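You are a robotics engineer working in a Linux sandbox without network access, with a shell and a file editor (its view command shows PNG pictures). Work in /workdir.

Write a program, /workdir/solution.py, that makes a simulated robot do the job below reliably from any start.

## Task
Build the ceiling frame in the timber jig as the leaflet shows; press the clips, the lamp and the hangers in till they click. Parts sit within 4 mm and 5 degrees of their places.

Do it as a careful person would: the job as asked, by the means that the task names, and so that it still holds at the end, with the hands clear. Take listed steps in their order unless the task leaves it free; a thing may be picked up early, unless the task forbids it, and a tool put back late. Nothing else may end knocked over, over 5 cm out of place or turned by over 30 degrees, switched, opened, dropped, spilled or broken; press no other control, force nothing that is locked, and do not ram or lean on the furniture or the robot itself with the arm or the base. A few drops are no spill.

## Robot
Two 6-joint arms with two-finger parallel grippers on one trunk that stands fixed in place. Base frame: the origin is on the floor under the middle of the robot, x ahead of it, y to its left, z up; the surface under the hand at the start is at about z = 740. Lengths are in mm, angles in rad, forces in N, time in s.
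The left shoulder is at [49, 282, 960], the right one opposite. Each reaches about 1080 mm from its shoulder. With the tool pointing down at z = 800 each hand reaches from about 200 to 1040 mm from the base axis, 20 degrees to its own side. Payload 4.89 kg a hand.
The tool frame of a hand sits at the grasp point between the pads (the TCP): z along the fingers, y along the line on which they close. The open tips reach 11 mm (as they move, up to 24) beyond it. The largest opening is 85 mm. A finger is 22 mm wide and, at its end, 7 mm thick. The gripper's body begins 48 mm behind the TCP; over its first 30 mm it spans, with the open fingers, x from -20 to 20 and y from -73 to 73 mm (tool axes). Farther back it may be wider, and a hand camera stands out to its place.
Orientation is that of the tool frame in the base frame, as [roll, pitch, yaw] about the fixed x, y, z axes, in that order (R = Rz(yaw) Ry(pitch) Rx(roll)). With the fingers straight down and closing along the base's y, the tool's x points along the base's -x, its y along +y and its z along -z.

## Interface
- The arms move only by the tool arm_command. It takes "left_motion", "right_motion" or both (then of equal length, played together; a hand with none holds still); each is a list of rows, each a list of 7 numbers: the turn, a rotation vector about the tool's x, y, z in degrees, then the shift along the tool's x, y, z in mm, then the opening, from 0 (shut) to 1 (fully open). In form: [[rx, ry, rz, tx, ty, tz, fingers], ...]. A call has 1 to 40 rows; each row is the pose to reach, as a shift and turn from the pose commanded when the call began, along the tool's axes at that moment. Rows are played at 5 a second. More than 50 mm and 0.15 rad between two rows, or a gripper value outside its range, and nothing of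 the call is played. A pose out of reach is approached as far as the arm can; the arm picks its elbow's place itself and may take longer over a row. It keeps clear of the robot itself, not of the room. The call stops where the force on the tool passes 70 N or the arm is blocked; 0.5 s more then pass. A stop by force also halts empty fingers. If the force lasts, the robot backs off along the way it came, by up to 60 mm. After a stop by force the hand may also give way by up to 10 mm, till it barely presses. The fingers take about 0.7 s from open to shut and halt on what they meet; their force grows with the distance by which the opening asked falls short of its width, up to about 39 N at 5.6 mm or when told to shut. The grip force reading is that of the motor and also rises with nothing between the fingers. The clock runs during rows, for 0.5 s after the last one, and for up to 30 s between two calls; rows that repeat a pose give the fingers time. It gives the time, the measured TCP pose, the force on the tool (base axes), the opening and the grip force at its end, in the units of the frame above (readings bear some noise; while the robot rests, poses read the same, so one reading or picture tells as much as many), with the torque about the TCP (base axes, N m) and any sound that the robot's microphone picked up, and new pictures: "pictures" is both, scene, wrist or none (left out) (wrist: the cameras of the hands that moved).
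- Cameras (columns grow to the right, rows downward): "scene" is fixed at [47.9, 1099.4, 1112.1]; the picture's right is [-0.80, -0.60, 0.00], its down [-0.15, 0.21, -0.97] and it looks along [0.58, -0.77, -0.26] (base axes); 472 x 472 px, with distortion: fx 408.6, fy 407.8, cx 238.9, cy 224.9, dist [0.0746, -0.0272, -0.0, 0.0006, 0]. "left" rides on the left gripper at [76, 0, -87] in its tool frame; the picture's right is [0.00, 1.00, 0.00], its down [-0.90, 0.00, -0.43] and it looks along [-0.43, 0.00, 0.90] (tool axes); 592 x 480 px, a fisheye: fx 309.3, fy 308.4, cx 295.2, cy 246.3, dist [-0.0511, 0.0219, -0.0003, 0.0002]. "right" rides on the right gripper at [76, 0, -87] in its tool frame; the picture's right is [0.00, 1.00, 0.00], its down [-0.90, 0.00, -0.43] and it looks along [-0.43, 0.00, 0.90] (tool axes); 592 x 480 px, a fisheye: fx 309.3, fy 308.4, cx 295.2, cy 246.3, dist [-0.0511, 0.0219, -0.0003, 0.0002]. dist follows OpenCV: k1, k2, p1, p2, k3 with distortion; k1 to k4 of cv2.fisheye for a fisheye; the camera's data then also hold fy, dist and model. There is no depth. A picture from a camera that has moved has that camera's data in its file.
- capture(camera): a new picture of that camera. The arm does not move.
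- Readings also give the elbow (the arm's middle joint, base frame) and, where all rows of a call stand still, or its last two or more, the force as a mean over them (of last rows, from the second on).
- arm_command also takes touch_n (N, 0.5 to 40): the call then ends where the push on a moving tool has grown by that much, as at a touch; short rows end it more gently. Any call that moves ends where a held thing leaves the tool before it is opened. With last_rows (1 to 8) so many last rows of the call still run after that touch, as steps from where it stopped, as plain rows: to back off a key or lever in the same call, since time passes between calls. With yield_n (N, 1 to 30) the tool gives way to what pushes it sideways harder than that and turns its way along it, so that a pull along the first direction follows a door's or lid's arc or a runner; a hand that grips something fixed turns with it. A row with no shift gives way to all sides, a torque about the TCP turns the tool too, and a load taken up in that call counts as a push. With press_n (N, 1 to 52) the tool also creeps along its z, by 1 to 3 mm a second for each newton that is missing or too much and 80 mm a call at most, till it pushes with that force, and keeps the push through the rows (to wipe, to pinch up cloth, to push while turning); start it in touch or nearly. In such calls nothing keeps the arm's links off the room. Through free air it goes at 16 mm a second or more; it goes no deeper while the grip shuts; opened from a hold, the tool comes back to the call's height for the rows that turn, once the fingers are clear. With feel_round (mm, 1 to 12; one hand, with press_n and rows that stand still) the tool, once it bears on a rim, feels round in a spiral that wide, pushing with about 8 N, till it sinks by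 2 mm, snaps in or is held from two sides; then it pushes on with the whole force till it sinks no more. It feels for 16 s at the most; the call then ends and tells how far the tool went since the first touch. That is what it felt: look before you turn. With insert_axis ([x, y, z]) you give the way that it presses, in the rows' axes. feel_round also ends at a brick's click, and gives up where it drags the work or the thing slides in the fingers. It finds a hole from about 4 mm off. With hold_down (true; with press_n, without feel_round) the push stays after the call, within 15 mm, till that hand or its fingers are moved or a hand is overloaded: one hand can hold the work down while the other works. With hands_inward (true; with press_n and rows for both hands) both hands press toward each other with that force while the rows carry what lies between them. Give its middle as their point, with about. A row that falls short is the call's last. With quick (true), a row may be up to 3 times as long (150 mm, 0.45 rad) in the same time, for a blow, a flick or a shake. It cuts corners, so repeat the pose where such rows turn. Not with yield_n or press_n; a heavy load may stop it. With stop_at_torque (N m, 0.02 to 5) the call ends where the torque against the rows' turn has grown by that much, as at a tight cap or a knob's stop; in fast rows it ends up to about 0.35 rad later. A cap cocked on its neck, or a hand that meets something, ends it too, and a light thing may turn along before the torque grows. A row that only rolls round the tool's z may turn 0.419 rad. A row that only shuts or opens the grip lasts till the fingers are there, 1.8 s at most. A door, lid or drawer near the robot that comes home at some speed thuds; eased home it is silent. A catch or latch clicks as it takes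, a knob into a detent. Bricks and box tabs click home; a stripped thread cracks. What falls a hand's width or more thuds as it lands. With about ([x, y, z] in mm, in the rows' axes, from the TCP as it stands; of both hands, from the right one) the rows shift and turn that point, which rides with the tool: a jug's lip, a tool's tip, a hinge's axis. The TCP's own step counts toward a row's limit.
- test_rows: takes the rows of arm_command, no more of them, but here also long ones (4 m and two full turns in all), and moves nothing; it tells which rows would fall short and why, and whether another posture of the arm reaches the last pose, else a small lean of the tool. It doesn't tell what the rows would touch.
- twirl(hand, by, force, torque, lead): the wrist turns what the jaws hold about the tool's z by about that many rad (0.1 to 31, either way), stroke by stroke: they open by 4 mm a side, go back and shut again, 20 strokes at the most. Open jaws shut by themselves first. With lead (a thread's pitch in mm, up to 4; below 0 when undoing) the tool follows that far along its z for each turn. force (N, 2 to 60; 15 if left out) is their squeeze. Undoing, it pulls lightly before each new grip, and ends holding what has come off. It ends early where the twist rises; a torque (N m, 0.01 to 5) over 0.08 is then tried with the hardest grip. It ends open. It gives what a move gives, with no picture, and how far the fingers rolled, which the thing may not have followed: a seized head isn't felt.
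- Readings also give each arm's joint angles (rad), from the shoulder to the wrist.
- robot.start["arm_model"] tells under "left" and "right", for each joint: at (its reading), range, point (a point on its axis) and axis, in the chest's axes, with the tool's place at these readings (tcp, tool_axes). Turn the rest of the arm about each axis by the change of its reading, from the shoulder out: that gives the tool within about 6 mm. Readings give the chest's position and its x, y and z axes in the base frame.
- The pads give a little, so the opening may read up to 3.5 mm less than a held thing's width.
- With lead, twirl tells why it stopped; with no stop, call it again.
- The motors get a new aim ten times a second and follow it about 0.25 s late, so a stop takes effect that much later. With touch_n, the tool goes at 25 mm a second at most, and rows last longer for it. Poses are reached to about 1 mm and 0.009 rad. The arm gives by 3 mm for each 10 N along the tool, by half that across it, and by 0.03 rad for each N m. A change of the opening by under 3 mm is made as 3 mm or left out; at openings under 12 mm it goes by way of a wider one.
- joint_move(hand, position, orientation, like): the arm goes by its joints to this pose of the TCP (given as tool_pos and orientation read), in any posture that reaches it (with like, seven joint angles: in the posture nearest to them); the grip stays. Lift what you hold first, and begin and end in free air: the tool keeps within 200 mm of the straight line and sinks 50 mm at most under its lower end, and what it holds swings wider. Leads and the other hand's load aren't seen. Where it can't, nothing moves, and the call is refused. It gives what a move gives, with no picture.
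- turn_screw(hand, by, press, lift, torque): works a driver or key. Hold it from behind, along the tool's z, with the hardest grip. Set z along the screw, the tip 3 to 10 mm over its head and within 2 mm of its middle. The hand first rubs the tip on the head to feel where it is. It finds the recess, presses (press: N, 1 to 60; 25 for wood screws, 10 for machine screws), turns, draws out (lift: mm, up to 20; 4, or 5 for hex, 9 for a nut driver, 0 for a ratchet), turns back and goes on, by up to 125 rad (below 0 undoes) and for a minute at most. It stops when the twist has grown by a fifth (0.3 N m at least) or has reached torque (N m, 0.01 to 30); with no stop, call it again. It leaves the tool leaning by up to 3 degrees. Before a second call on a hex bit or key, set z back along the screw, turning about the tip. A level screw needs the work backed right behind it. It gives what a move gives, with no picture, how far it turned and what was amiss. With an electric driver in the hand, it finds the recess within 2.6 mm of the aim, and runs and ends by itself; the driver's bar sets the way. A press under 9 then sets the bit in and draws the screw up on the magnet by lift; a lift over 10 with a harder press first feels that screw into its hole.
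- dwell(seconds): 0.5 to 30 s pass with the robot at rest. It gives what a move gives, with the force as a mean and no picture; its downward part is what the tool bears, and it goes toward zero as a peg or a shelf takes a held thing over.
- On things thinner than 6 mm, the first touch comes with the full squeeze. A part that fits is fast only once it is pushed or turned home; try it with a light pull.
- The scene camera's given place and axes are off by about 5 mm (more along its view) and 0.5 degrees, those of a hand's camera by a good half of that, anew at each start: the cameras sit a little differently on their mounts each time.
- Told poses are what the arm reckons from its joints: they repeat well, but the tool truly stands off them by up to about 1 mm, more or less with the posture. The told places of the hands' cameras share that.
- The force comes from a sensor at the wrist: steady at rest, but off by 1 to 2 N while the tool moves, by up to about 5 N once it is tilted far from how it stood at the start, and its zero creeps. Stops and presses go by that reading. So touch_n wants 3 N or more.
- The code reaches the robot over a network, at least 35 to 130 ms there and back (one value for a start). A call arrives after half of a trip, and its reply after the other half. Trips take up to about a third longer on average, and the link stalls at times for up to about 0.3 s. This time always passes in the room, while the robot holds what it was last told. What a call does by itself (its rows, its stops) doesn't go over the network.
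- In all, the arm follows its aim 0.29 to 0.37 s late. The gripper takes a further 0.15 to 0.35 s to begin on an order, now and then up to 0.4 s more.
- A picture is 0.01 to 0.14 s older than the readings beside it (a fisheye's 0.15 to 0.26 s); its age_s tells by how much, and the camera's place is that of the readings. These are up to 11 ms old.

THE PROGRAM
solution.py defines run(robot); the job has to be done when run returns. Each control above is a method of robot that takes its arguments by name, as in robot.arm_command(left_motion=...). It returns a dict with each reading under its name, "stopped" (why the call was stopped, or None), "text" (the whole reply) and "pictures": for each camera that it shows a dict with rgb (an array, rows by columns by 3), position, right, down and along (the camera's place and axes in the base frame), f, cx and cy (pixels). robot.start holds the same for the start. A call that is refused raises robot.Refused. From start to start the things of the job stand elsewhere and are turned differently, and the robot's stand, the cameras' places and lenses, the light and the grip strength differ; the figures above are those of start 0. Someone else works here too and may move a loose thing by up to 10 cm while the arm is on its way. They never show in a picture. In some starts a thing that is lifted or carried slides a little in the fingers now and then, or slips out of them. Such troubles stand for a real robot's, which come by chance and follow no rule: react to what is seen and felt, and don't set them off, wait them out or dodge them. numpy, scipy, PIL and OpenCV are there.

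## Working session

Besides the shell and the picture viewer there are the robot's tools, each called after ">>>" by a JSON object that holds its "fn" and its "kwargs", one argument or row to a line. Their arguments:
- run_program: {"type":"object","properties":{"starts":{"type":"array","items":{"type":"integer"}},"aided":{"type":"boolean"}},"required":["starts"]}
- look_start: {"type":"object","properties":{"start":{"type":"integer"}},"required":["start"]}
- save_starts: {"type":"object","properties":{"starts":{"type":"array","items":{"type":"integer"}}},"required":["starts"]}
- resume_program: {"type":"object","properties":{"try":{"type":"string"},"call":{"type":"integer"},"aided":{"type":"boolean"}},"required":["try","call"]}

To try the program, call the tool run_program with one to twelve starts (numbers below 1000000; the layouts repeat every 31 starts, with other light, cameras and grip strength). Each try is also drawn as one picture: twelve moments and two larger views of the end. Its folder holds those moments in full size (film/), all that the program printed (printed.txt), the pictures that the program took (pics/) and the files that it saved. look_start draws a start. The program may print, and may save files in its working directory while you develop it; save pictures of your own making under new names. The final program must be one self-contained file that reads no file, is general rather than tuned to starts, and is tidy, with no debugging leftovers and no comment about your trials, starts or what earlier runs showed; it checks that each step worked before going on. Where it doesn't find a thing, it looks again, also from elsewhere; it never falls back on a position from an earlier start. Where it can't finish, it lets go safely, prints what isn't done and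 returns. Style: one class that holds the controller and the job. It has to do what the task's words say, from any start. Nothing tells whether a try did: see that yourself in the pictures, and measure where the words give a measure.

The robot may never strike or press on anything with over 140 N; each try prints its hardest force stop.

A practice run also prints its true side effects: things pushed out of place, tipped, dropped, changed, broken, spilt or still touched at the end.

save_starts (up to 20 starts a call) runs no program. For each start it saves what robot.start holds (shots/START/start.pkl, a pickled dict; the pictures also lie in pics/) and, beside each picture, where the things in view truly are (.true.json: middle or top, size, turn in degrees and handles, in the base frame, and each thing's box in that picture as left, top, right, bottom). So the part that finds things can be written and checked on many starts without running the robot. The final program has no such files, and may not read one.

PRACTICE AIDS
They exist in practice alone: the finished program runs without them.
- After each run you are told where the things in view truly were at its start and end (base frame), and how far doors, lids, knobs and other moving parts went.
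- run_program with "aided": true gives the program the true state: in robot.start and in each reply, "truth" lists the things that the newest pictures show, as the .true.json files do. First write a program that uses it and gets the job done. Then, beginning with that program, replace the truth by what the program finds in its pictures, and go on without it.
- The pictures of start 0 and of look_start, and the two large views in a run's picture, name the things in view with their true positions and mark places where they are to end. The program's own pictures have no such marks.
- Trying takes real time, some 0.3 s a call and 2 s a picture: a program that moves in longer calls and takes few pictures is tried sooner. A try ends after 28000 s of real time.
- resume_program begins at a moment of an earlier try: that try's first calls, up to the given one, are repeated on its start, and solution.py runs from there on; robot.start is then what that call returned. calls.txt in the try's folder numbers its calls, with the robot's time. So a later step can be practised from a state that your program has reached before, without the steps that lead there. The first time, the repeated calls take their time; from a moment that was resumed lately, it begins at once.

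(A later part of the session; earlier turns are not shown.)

View /workdir/v/sc1.png

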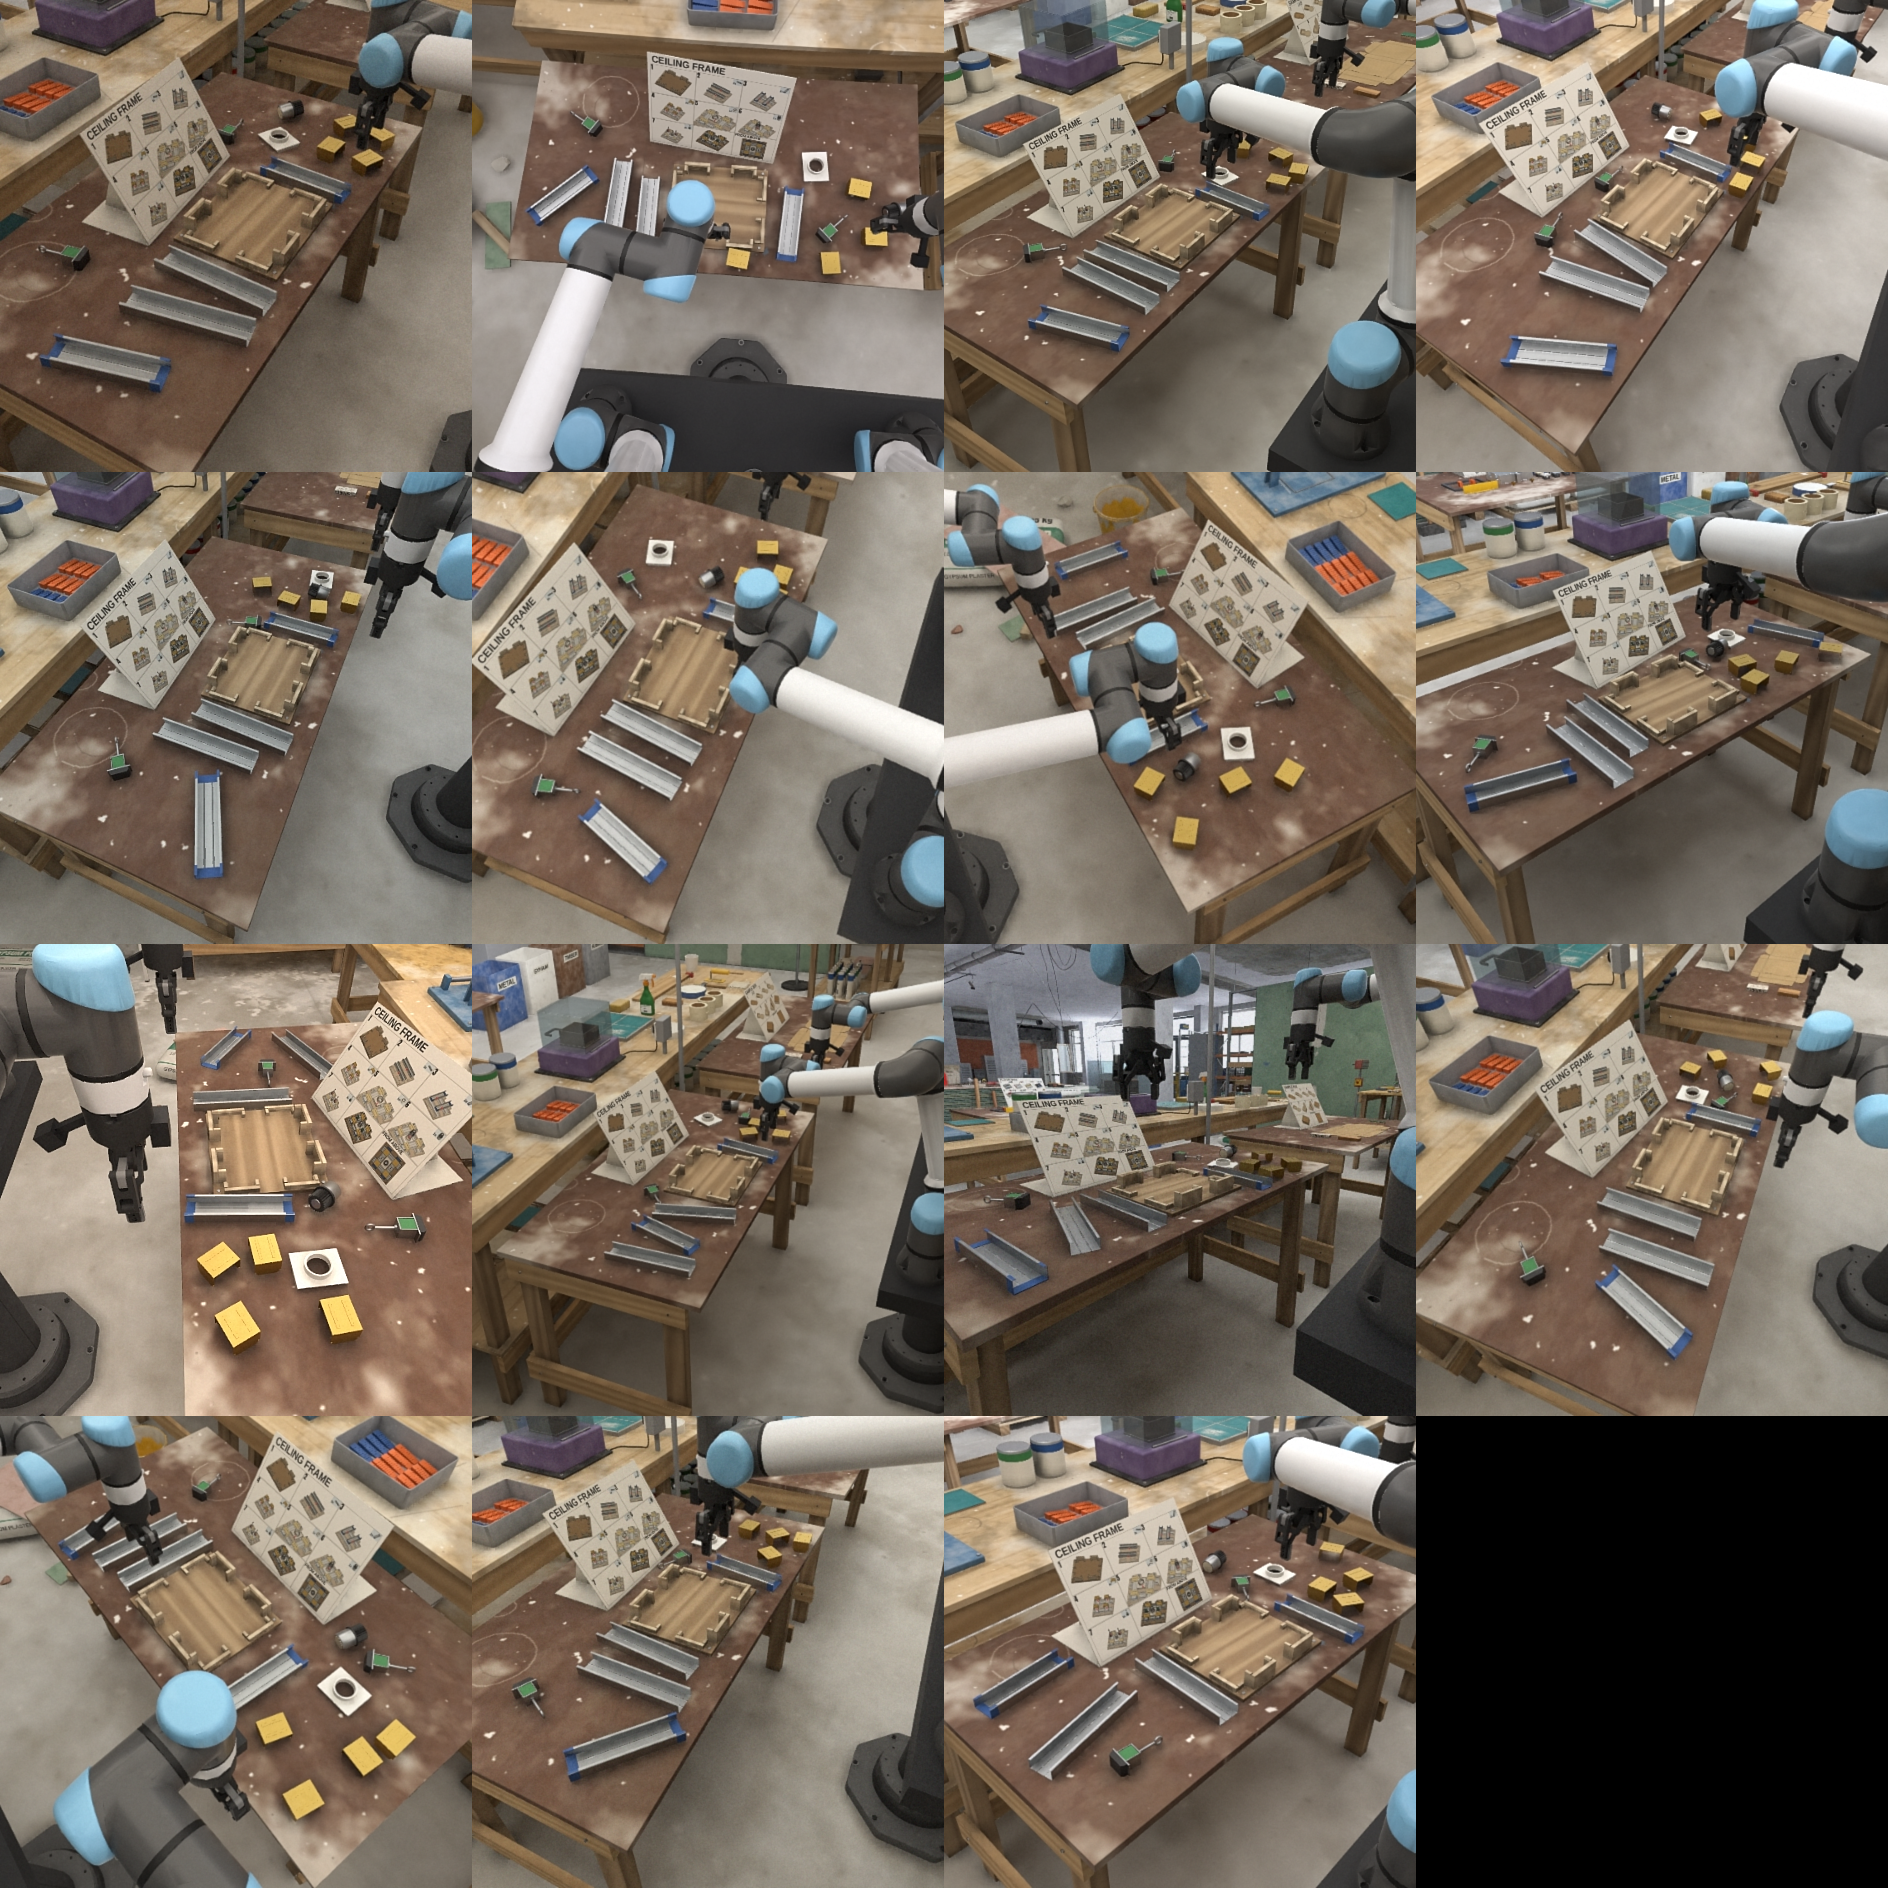

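View /workdir/runs/003_start10/pics/000_scene.png

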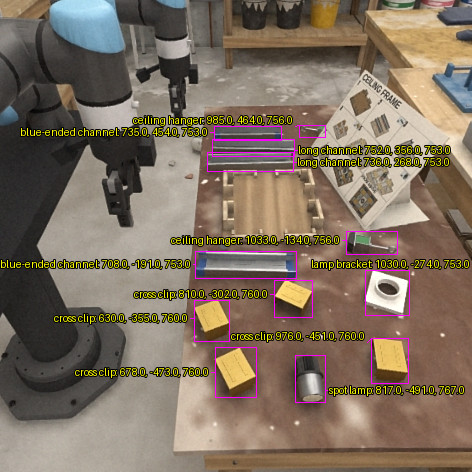

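View /workdir/runs/003_start10/pics/000_left.png

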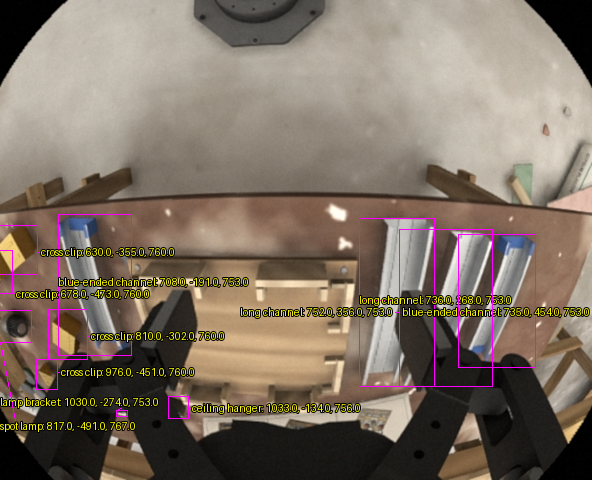

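```bash
cd /workdir; cat > base.py <<'E'
import numpy as np, pickle, os, time
from scipy.spatial.transform import Rotation as Rot
def Rz(a): return Rot.from_euler('z',a,degrees=True).as_matrix()
def Ry(a): return Rot.from_euler('y',a,degrees=True).as_matrix()
def Rx(a): return Rot.from_euler('x',a,degrees=True).as_matrix()
DOWN=np.diag([-1.,1,-1])
CAM_P=np.array([76.,0,-87]); CAM_A=np.array([-0.4285,0,0.9036])
class B:
    def __init__(s,robot):
        s.r=robot; s.last=robot.start; s.g={'left':1.,'right':1.}; s.n=0
    def pose(s,h):
        return np.array(s.last[h+'_tool_pos'],float), Rot.from_euler('xyz',s.last[h+'_orientation']).as_matrix()
    def rows(s,h,p,R,g,step=40,ang=0.13):
        p0,R0=s.pose(h); d=R0.T@(np.array(p,float)-p0); rv=Rot.from_matrix(R0.T@R).as_rotvec()
        n=int(max(1,np.ceil(np.linalg.norm(d)/step),np.ceil(np.linalg.norm(rv)/ang)))
        return [list(np.degrees(rv)*i/n)+list(d*i/n)+[g] for i in range(1,n+1)]
    def go(s,h,p,R=None,g=None,step=40,hold=0,**k):
        if R is None: R=s.pose(h)[1]
        if g is not None: s.g[h]=g
        rows=s.rows(h,p,R,s.g[h],step); rows+=[rows[-1]]*hold
        s.last=s.r.arm_command(**{h+'_motion':[[float(x) for x in r] for r in rows]},**k)
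        q,Q=s.pose(h)
        print('go',h,np.round(p,1),'->',q,'angerr %.2f'%np.degrees(np.linalg.norm(Rot.from_matrix(Q.T@R).as_rotvec())),s.last['stopped'],'F',s.last[h+'_ft_force'],'w',s.last[h+'_grip_width'],'t',s.last['time'])
        return s.last
    def snap(s,h,name=''):
        r=s.r.capture(camera=h); p=r['pictures'][h]
        pickle.dump(dict(pic=p,pose=s.pose(h) if h!='scene' else None,truth=r.get('truth')),open(f'snap{s.n:03d}{name}.pkl','wb')); s.n+=1
        return p
    def camat(s,h,c,R):
        return s.go(h,np.array(c)-R@CAM_P,R,hold=2)
E
cat > solution.py <<'E'
import sys,os
sys.path.insert(0,'/workdir')
print(os.getcwd(),os.listdir('.'))
from base import *
def run(robot):
    b=B(robot)
    b.go('left',[560,200,1050],DOWN)
    # leaflet face
    n=np.array([-0.89,0,0.45]); up=np.array([0.45,0,0.89]); o=np.array([777,173,740.])
    R=Ry(-38)@DOWN
    b.camat('left',o+up*170+n*260,R); b.snap('left')
    for v,t in ((235,38),(150,38),(65,22)):
        R=Ry(-t)@DOWN
        for u in (135,0,-135):
            c=o+up*v+np.array([0,u,0])-R@CAM_A*140
            b.camat('left',c,R); b.snap('left')
    b.go('left',[620,100,950],DOWN,hold=2); b.snap('left')
    print(b.last['text'])
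E
```

```text
(no output)
```

>>> {"fn": "run_program", "kwargs": {
  "starts": [0],
  "aided": true
}}

```text
start 0: the program ran to its end; ended at 25 s after 23 calls; force stops 0; side effects: none; picture: runs/004_start0/film.png
truly, at the start (base frame, mm): long channel middle [884.0, 568.0, 753.0], turned 109.0 degrees; blue-ended channel middle [616.0, 589.0, 753.0], turned 136.0 degrees; long channel middle [570.0, 414.0, 753.0], turned 1.0 degrees; blue-ended channel middle [583.0, -120.0, 753.0], turned 177.0 degrees; lamp bracket middle [652.0, -261.0, 753.0], turned 99.0 degrees; cross clip middle [430.0, -210.0, 760.0], turned -1.0 degrees; cross clip middle [447.0, -391.0, 760.0], turned 167.0 degrees; ceiling hanger middle [605.0, 326.0, 756.0], turned -15.0 degrees; cross clip middle [519.0, -254.0, 760.0], turned -70.0 degrees; cross clip middle [625.0, -390.0, 760.0], turned 84.0 degrees; ceiling hanger middle [812.0, -113.0, 756.0], turned -12.0 degrees; spot lamp middle [795.0, -327.0, 767.0], turned 83.0 degrees; leaflet middle [873.0, 173.0, 873.0], turned -89.0 degrees
truly, at the end (base frame, mm): long channel middle [884.0, 568.0, 753.0], turned 109.0 degrees; blue-ended channel middle [616.0, 589.0, 753.0], turned 136.0 degrees; long channel middle [570.0, 414.0, 753.0], turned 1.0 degrees; blue-ended channel middle [583.0, -120.0, 753.0], turned 177.0 degrees; lamp bracket middle [652.0, -261.0, 753.0], turned 99.0 degrees; cross clip middle [430.0, -210.0, 760.0], turned -1.0 degrees; cross clip middle [447.0, -391.0, 760.0], turned 167.0 degrees; ceiling hanger middle [605.0, 326.0, 756.0], turned -15.0 degrees; cross clip middle [519.0, -254.0, 760.0], turned -70.0 degrees; cross clip middle [625.0, -390.0, 760.0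], turned 84.0 degrees; ceiling hanger middle [812.0, -113.0, 756.0], turned -12.0 degrees; spot lamp middle [795.0, -327.0, 767.0], turned 83.0 degrees; leaflet middle [873.0, 173.0, 873.0], turned -89.0 degrees
/workdir/runs/004_start0 ['.link', 'solution.py', 'printed.txt', 'pics']
go left [ 560  200 1050] -> [ 559.6  200.3 1049.8] angerr 0.23 None F [-0.1, -0.1, 0.2] w 85.2 t 1.5
go left [735.6 173.  986.5] -> [735.  172.9 986.1] angerr 0.43 None F [-0.1, -0.4, -1.0] w 85.2 t 3.8
go left [871.  308.  990.1] -> [872.4 308.1 990.5] angerr 0.25 None F [0.1, -0.4, -1.2] w 85.2 t 5.9
go left [871.  173.  990.1] -> [869.8 172.3 989.3] angerr 0.30 None F [0.4, -0.4, -1.4] w 85.2 t 7.9
go left [871.   38.  990.1] -> [871.4  38.1 989.7] angerr 0.12 None F [0.3, -0.4, -1.2] w 85.2 t 9.8
go left [832.8 308.  914.5] -> [832.6 308.4 915.5] angerr 0.12 None F [0.4, -0.6, -0.9] w 85.2 t 12.5
go left [832.8 173.  914.5] -> [833.3 173.  914.1] angerr 0.12 None F [0.1, -0.3, -1.3] w 85.2 t 14.5
go left [832.8  38.  914.5] -> [831.9  37.7 914.5] angerr 0.09 None F [0.2, -0.7, -1.0] w 85.2 t 16.4
go left [806.3 308.  840.5] -> [807.5 308.4 840.5] angerr 0.38 None F [0.4, -0.7, -0.6] w 85.2 t 19.1
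go left [806.3 173.  840.5] -> [806.3 172.7 840.6] angerr 0.30 None F [0.0, -0.3, -0.6] w 85.2 t 21.1
go left [806.3  38.  840.5] -> [806.8  37.8 840.5] angerr 0.27 None F [0.2, -0.1, -0.7] w 85.2 t 23.0
go left [620 100 950] -> [619.7 100.3 950. ] angerr 0.34 None F [0.4, -0.2, 0.0] w 85.2 t 25.4
time: 25.4
left_tool_pos: [619.7, 100.3, 950.0]
left_orientation: [3.136, 0.002, -3.141]
left_ft_force: [0.4, -0.2, 0.0]
left_mean force: [-0.72, 0.12, 0.02]
left_torque: [0.03, 0.06, 0.01]
left_grip_width: 85.2
left_finger_force: 0.0
left_joint angles: [0.312, 0.415, 0.0, 1.567, 1.984, 1.576, 0.312]
left_elbow: [221.0, 361.2, 1349.1]
right_tool_pos: [636.8, -351.0, 1004.9]
right_orientation: [-3.141, 0.002, -3.141]
right_ft_force: [0.1, -0.2, -0.4]
right_mean force: [0.06, -0.02, -0.2]
right_torque: [0.04, 0.02, -0.02]
right_grip_width: 85.2
right_finger_force: 0.1
right_joint angles: [-0.113, 0.223, 0.0, 1.679, 1.904, 1.571, -0.113]
right_elbow: [154.8, -424.0, 1373.7]
left joints allow a turn about the tool's z of: [3.316, -2.618]
chest position: [-0.2, -0.1, 960.0]
chest axes: [[1.0, 0.0, 0.0], [0.0, 1.0, 0.0], [0.0, 0.0, 1.0]]
```

```bash
cd /workdir; ls runs/004_start0 runs/004_start0/pics; cat runs/004_start0/calls.txt | head; cat > mont.py <<'E'
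import sys,pickle,glob,numpy as np,cv2
from PIL import Image
def load(f):
    if f.endswith('.pkl'): return pickle.load(open(f,'rb'))['pic']['rgb']
    return np.array(Image.open(f).convert('RGB'))
out,cols,scale,rot=sys.argv[1],int(sys.argv[2]),float(sys.argv[3]),int(sys.argv[4])
ims=[load(f) for f in sys.argv[5:]]
ims=[cv2.resize(np.rot90(i,rot).copy(),None,fx=scale,fy=scale,interpolation=cv2.INTER_CUBIC) for i in ims]
h=max(i.shape[0] for i in ims);w=max(i.shape[1] for i in ims)
W=np.zeros((h*((len(ims)+cols-1)//cols),w*cols,3),np.uint8)
for k,i in enumerate(ims): W[k//cols*h:k//cols*h+i.shape[0],k%cols*w:k%cols*w+i.shape[1]]=i
Image.fromarray(W).save(out)
E
python3 mont.py v/a.png 3 1 2 runs/004_start0/snap00[1-9].pkl;python3 mont.py v/b.png 2 1.5 2 runs/004_start0/snap000.pkl runs/004_start0/pics/*left.png; python3 mont.py v/b.png 1 2.5 2 runs/004_start0/snap000.pkl
```

```text
runs/004_start0:
calls.txt
film
film.png
pics
printed.txt
snap000.pkl
snap001.pkl
snap002.pkl
snap003.pkl
snap004.pkl
snap005.pkl
snap006.pkl
snap007.pkl
snap008.pkl
snap009.pkl
snap010.pkl
solution.py

runs/004_start0/pics:
000_left.json
000_left.png
000_right.json
000_right.png
000_scene.json
000_scene.png
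003_left.json
003_left.png
006_left.json
006_left.png
008_left.json
008_left.png
010_left.json
010_left.png
013_left.json
013_left.png
015_left.json
015_left.png
017_left.json
017_left.png
020_left.json
020_left.png
022_left.json
022_left.png
024_left.json
024_left.png
027_left.json
027_left.png
1 1.5 s arm_command
2 3.8 s arm_command
3 3.8 s capture
4 5.9 s arm_command
5 6.0 s capture
6 7.9 s arm_command
7 7.9 s capture
8 9.8 s arm_command
9 9.8 s capture
10 12.5 s arm_command
```

View /workdir/v/a.png

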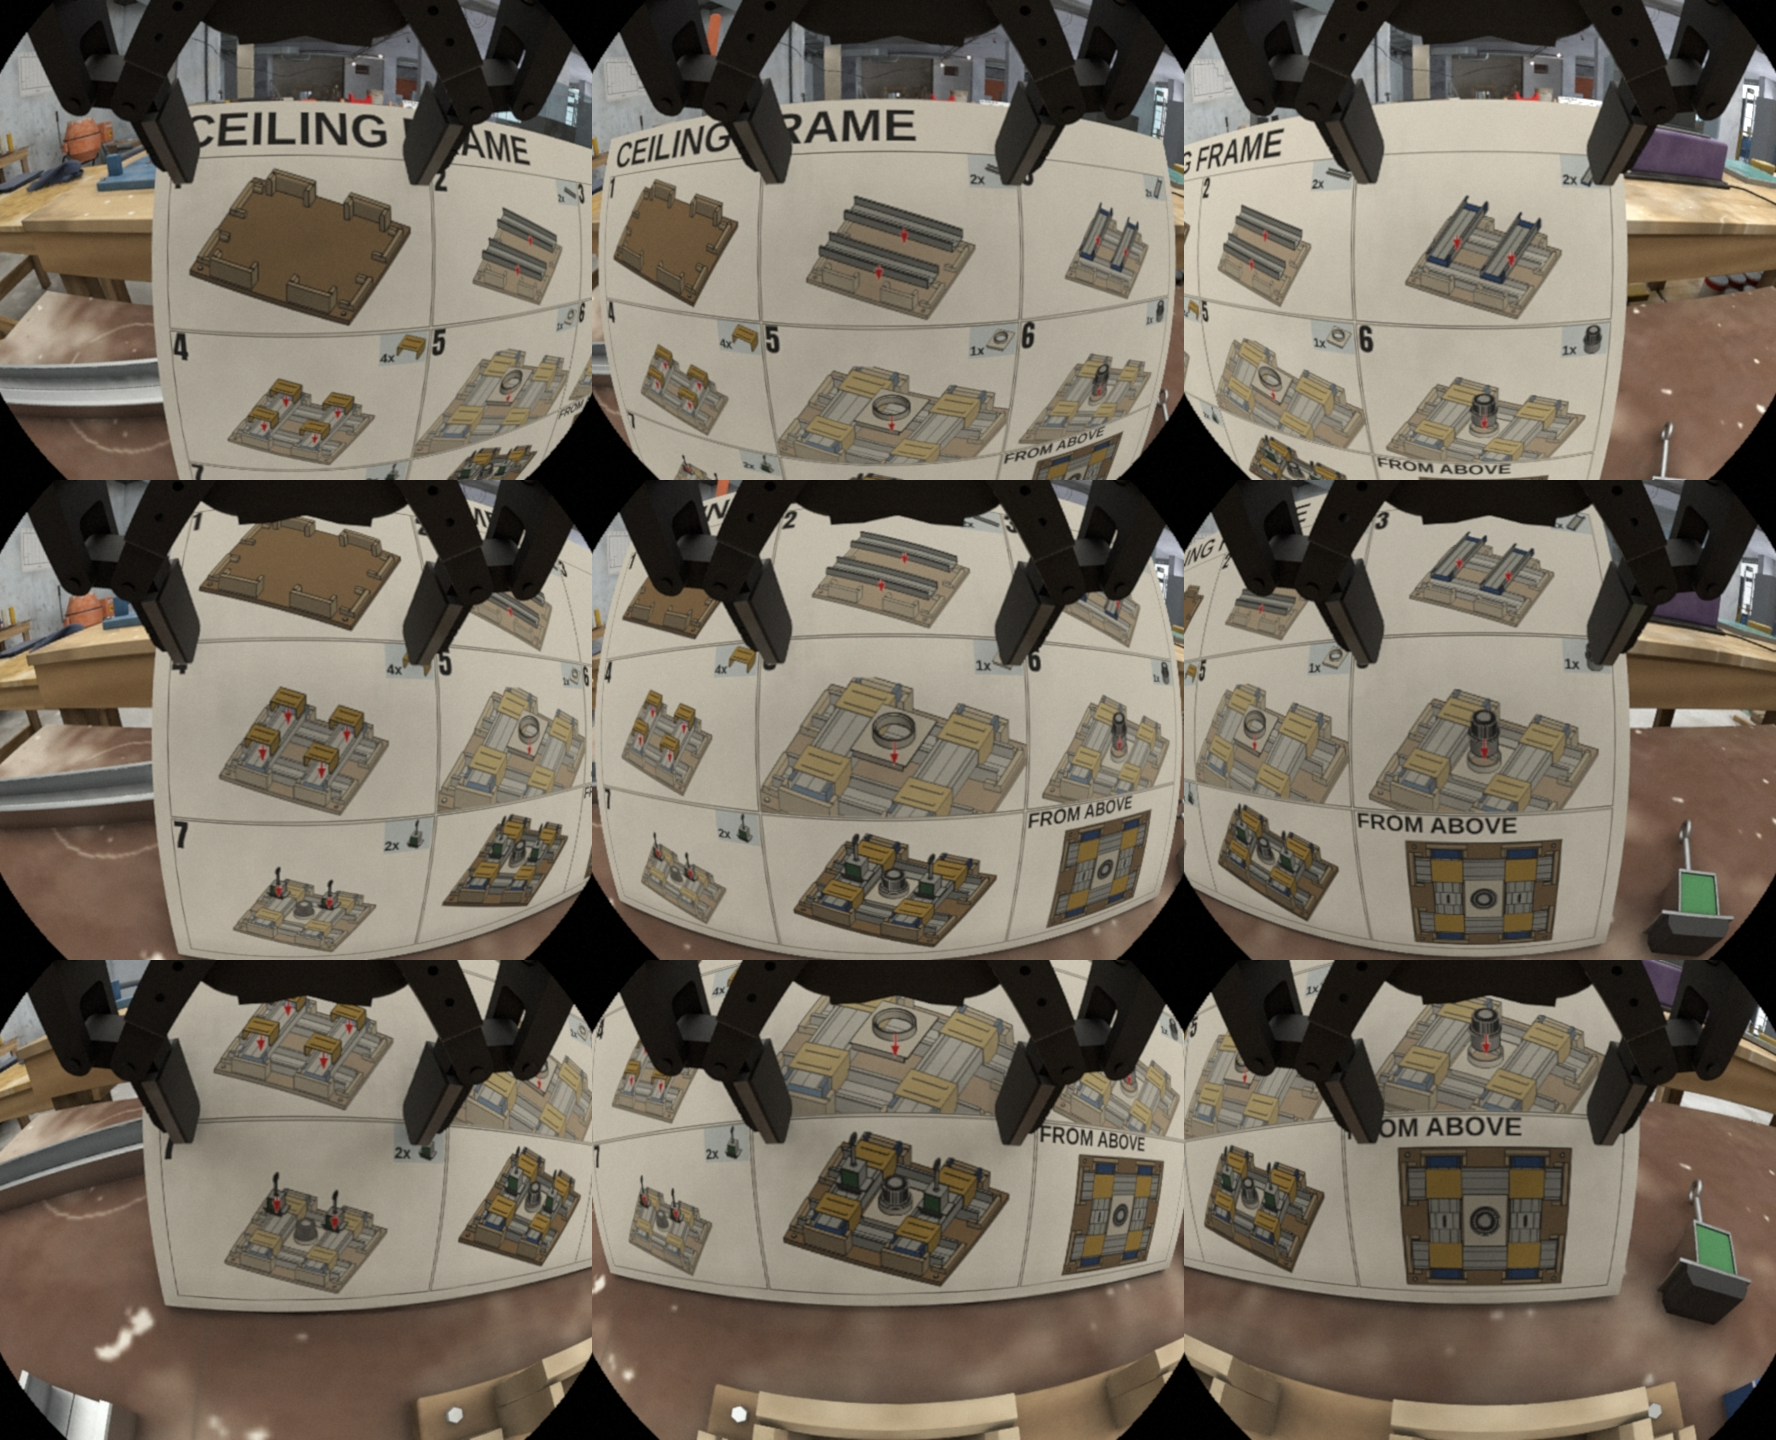

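View /workdir/v/b.png

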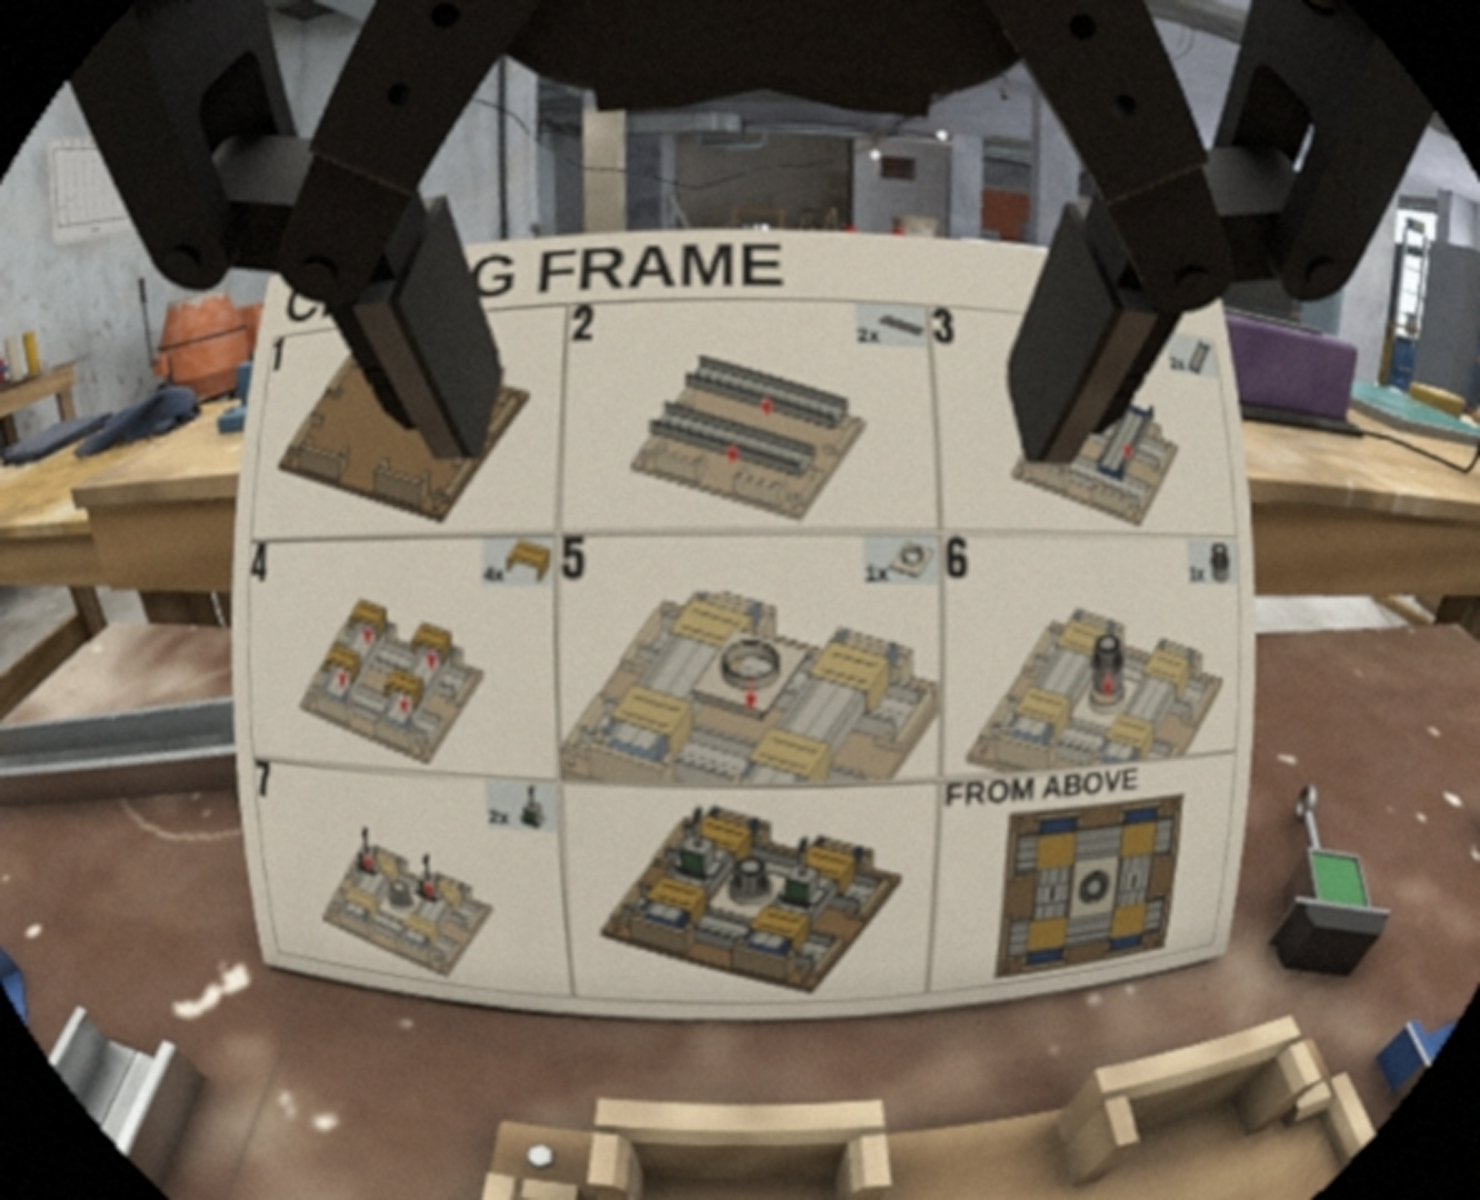

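```bash
cd /workdir; cat > crop.py <<'E'
import sys,pickle,numpy as np,cv2
from PIL import Image
def load(f):
    if f.endswith('.pkl'): return pickle.load(open(f,'rb'))['pic']['rgb']
    return np.array(Image.open(f).convert('RGB'))
# out cols scale rot gamma  file:x0,y0,x1,y1 ...
out,cols,scale,rot,gam=sys.argv[1],int(sys.argv[2]),float(sys.argv[3]),int(sys.argv[4]),float(sys.argv[5])
ims=[]
for a in sys.argv[6:]:
    f,b=a.split(':');x0,y0,x1,y1=map(int,b.split(','))
    i=np.rot90(load(f),rot)[y0:y1,x0:x1].copy()
    i=(255*(i/255.)**gam).astype(np.uint8)
    ims.append(cv2.resize(i,None,fx=scale,fy=scale,interpolation=cv2.INTER_CUBIC))
h=max(i.shape[0] for i in ims);w=max(i.shape[1] for i in ims)
W=np.zeros((h*((len(ims)+cols-1)//cols),w*cols,3),np.uint8)
for k,i in enumerate(ims): W[k//cols*h:k//cols*h+i.shape[0],k%cols*w:k%cols*w+i.shape[1]]=i
Image.fromarray(W).save(out)
E
d=runs/004_start0; python3 crop.py v/a.png 2 3.4 2 0.7 $d/snap009.pkl:180,165,430,340 $d/snap008.pkl:180,165,430,340 $d/snap007.pkl:180,165,430,340 $d/snap005.pkl:180,165,430,340 $d/snap006.pkl:180,165,430,340 $d/snap004.pkl:180,165,430,340
```

```text
(no output)
```

View /workdir/v/a.png

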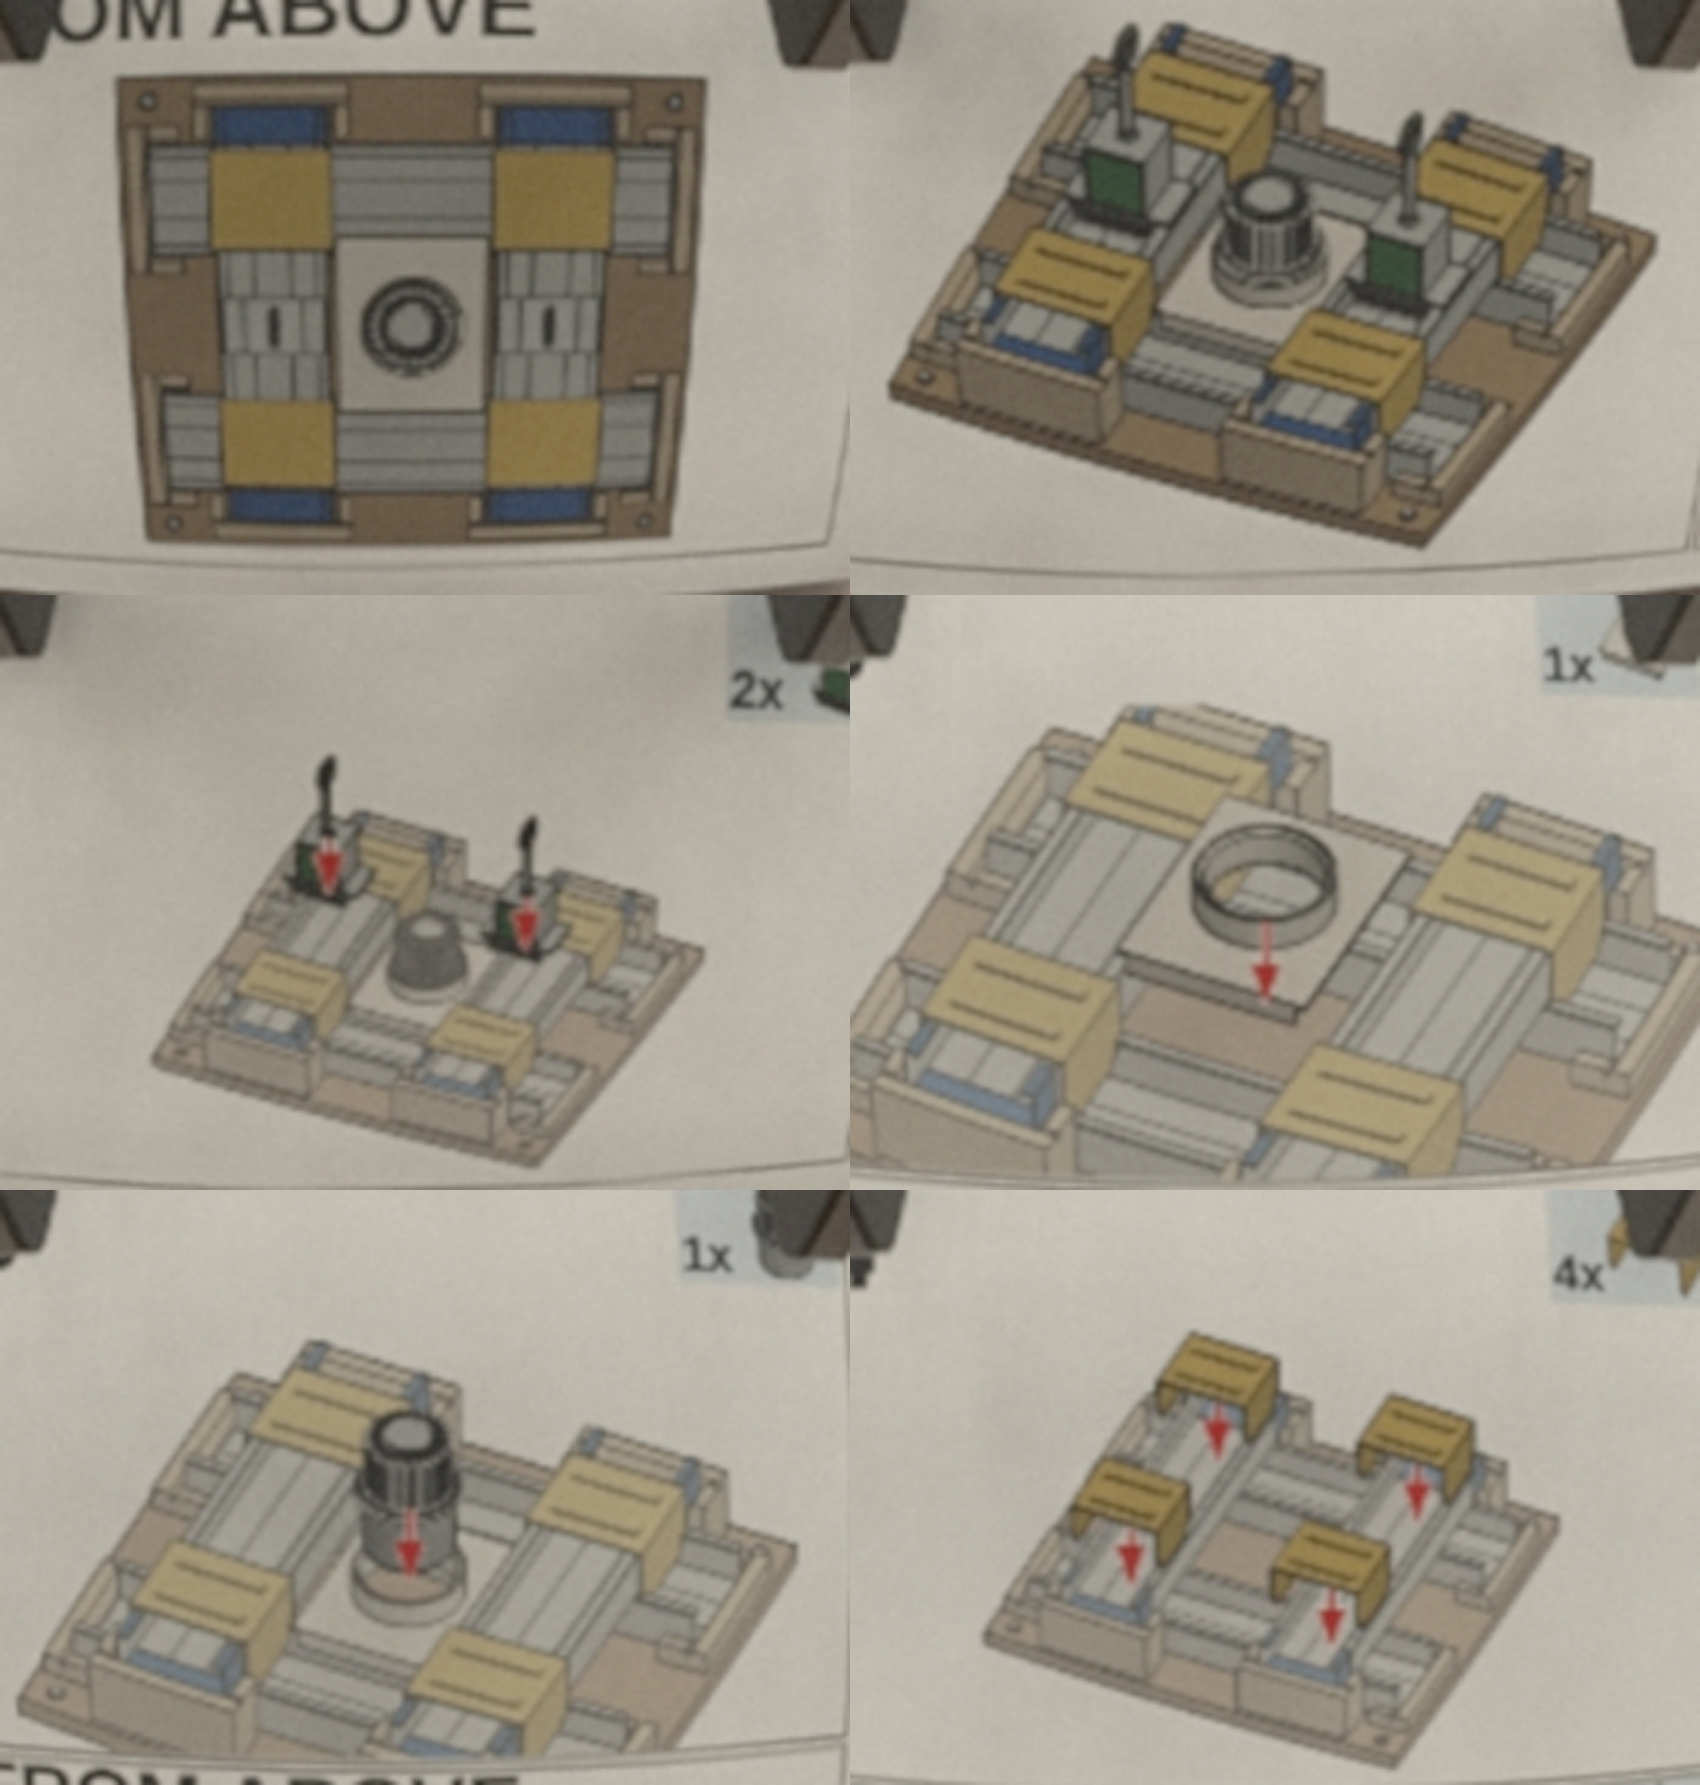

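```bash
cd /workdir; cat > solution.py <<'E'
import sys,os
sys.path.insert(0,'/workdir')
from base import *
def look(b,h,tgt,yaw,tilt,dist,name):
    R=Rz(yaw)@Ry(-tilt)@DOWN
    b.camat(h,np.array(tgt,float)-R@CAM_A*dist,R); b.snap(h,name)
def run(robot):
    b=B(robot)
    b.go('right',[600,-400,1000],DOWN)
    J=[560,95,750]
    look(b,'left',J,0,-25,330,'jig')
    look(b,'left',J,0,-25,240,'jig')
    look(b,'left',J,0,0,260,'jig')
    for dx in (-70,70):
        for dy in (-80,80):
            look(b,'left',[J[0]+dx,J[1]+dy,760],0,-25,160,'jigc')
    look(b,'left',J,0,25,260,'jig')
    look(b,'left',[605,326,756],0,-25,150,'hang')
    look(b,'left',[605,326,756],60,10,150,'hang')
    look(b,'left',[605,326,756],-70,20,150,'hang')
    look(b,'left',[605,326,756],0,30,150,'hang')
    look(b,'left',[450,414,756],0,35,150,'chan')
    look(b,'left',[616,589,756],45,-25,200,'blue')
    look(b,'left',[700,505,756],100,20,150,'blue')
    b.go('left',[560,400,1000],DOWN)
    look(b,'right',[652,-261,756],0,-25,150,'brk')
    look(b,'right',[652,-261,756],10,30,150,'brk')
    look(b,'right',[652,-261,756],90,30,150,'brk')
    look(b,'right',[795,-327,767],-7,-25,150,'lamp')
    look(b,'right',[795,-327,767],-7,30,150,'lamp')
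    look(b,'right',[795,-327,767],70,30,150,'lamp')
    look(b,'right',[795,-327,767],-80,30,150,'lamp')
    look(b,'right',[625,-390,760],-6,-25,150,'clip')
    look(b,'right',[625,-390,760],-6,35,150,'clip')
    look(b,'right',[625,-390,760],60,35,150,'clip')
E
```

```text
(no output)
```

>>> {"fn": "run_program", "kwargs": {
  "starts": [0],
  "aided": true
}}

```text
start 0: the program ran to its end; ended at 77 s after 52 calls; force stops 0; side effects: none; picture: runs/005_start0/film.png
truly, at the start (base frame, mm): long channel middle [884.0, 568.0, 753.0], turned 109.0 degrees; blue-ended channel middle [616.0, 589.0, 753.0], turned 136.0 degrees; long channel middle [570.0, 414.0, 753.0], turned 1.0 degrees; blue-ended channel middle [583.0, -120.0, 753.0], turned 177.0 degrees; lamp bracket middle [652.0, -261.0, 753.0], turned 99.0 degrees; cross clip middle [430.0, -210.0, 760.0], turned -1.0 degrees; cross clip middle [447.0, -391.0, 760.0], turned 167.0 degrees; ceiling hanger middle [605.0, 326.0, 756.0], turned -15.0 degrees; cross clip middle [519.0, -254.0, 760.0], turned -70.0 degrees; cross clip middle [625.0, -390.0, 760.0], turned 84.0 degrees; ceiling hanger middle [812.0, -113.0, 756.0], turned -12.0 degrees; spot lamp middle [795.0, -327.0, 767.0], turned 83.0 degrees; leaflet middle [873.0, 173.0, 873.0], turned -89.0 degrees
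truly, at the end (base frame, mm): long channel middle [884.0, 568.0, 753.0], turned 109.0 degrees; blue-ended channel middle [616.0, 589.0, 753.0], turned 136.0 degrees; long channel middle [570.0, 414.0, 753.0], turned 1.0 degrees; blue-ended channel middle [583.0, -120.0, 753.0], turned 177.0 degrees; lamp bracket middle [652.0, -261.0, 753.0], turned 99.0 degrees; cross clip middle [430.0, -210.0, 760.0], turned -1.0 degrees; cross clip middle [447.0, -391.0, 760.0], turned 167.0 degrees; ceiling hanger middle [605.0, 326.0, 756.0], turned -15.0 degrees; cross clip middle [519.0, -254.0, 760.0], turned -70.0 degrees; cross clip middle [625.0, -390.0, 760.0], turned 84.0 degrees; ceiling hanger middle [812.0, -113.0, 756.0], turned -12.0 degrees; spot lamp middle [808.0, -329.0, 766.0], turned 4.0 degrees; leaflet middle [873.0, 173.0, 873.0], turned -89.0 degrees
t [524.6  95.  897.9] -> [524.4  94.8 898.1] angerr 0.23 None F [0.4, -0.3, -0.1] w 85.2 t 6.9
go left [521.1  15.  809. ] -> [521.6  14.8 809. ] angerr 0.23 None F [-0.6, 0.1, 0.7] w 85.2 t 8.8
go left [521.1 175.  809. ] -> [520.3 174.8 808.8] angerr 0.38 None F [-0.1, -0.5, 0.2] w 85.2 t 10.9
go left [661.1  15.  809. ] -> [661.2  15.7 808.6] angerr 0.26 None F [-0.5, 0.3, 0.2] w 85.2 t 13.2
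go left [661.1 175.  809. ] -> [661.6 174.4 809. ] angerr 0.41 None F [-0.5, -0.6, -0.1] w 85.2 t 15.2
go left [465.4  95.  869.1] -> [465.5  95.  870.1] angerr 0.21 None F [0.5, -0.6, -0.8] w 85.2 t 17.7
go left [636.1 326.  795. ] -> [635.  326.6 794.3] angerr 0.48 None F [-0.4, -0.2, 0.3] w 85.2 t 20.5
go left [606.6 328.7 805.8] -> [607.3 328.2 806.3] angerr 0.13 None F [0.2, -0.7, -0.5] w 85.2 t 23.6
go left [603.1 331.2 805.6] -> [603.2 331.2 804.9] angerr 0.20 None F [0.4, 1.4, 0.1] w 85.2 t 28.3
go left [590.9 326.  803.9] -> [590.8 326.4 804.5] angerr 0.33 None F [0.1, -0.3, -0.6] w 85.2 t 31.5
go left [431.8 414.  802.5] -> [463.4 395.4 802.7] angerr 1.09 None F [0.3, -0.8, -1.1] w 85.2 t 33.2
go left [637.8 610.8 845. ] -> [637.  611.5 845.1] angerr 0.29 None F [0.0, 1.2, 0.4] w 85.2 t 36.3
go left [701.  499.5 805.6] -> [701.9 499.5 805.4] angerr 0.15 None F [-0.5, -1.9, -0.3] w 85.2 t 39.5
go left [ 560  400 1000] -> [560.  399.5 999.2] angerr 0.45 None F [0.1, -0.2, 0.0] w 85.2 t 43.0
go right [ 683.1 -261.   795. ] -> [ 682.3 -261.   794.7] angerr 0.33 None F [-0.1, 0.3, 1.1] w 85.2 t 45.5
go right [ 638.1 -263.5  803.9] -> [ 638.5 -262.9  804. ] angerr 0.45 None F [-0.1, -1.5, -0.8] w 85.2 t 48.2
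go right [ 652.  -275.1  803.9] -> [ 652.  -275.4  803.5] angerr 0.39 None F [-0.3, -0.8, 0.6] w 85.2 t 51.6
go right [ 825.9 -330.8  806. ] -> [ 825.8 -330.5  806. ] angerr 0.38 None F [0.0, 0.7, 0.5] w 85.2 t 55.7
go right [ 781.  -325.3  814.9] -> [ 781.2 -324.5  815. ] angerr 0.13 None F [0.1, -1.3, -1.0] w 85.2 t 58.4
go right [ 790.2 -340.3  814.9] -> [ 789.7 -340.4  814.7] angerr 0.27 None F [-0.1, -0.9, 0.2] w 85.2 t 61.8
go right [ 792.5 -313.1  814.9] -> [ 792.7 -312.8  814.8] angerr 0.31 None F [0.0, -0.4, -0.9] w 85.2 t 67.1
go right [ 656.  -393.3  799. ] -> [ 656.6 -393.5  799.3] angerr 0.23 None F [0.4, 0.8, 0.6] w 85.2 t 70.8
go right [ 606.9 -388.1  806.5] -> [ 606.5 -388.2  806.4] angerr 0.20 None F [-0.3, -1.3, -1.2] w 85.2 t 73.8
go right [ 615.9 -405.8  806.5] -> [ 615.5 -405.8  807.1] angerr 0.43 None F [-0.3, -1.7, -0.5] w 85.2 t 76.7
```

```bash
cd /workdir; d=runs/005_start0; python3 mont.py v/a.png 2 1.6 2 $d/snap00[0127]*.pkl; python3 mont.py v/b.png 2 1.6 2 $d/snap00[3456]*.pkl
```

```text
(no output)
```

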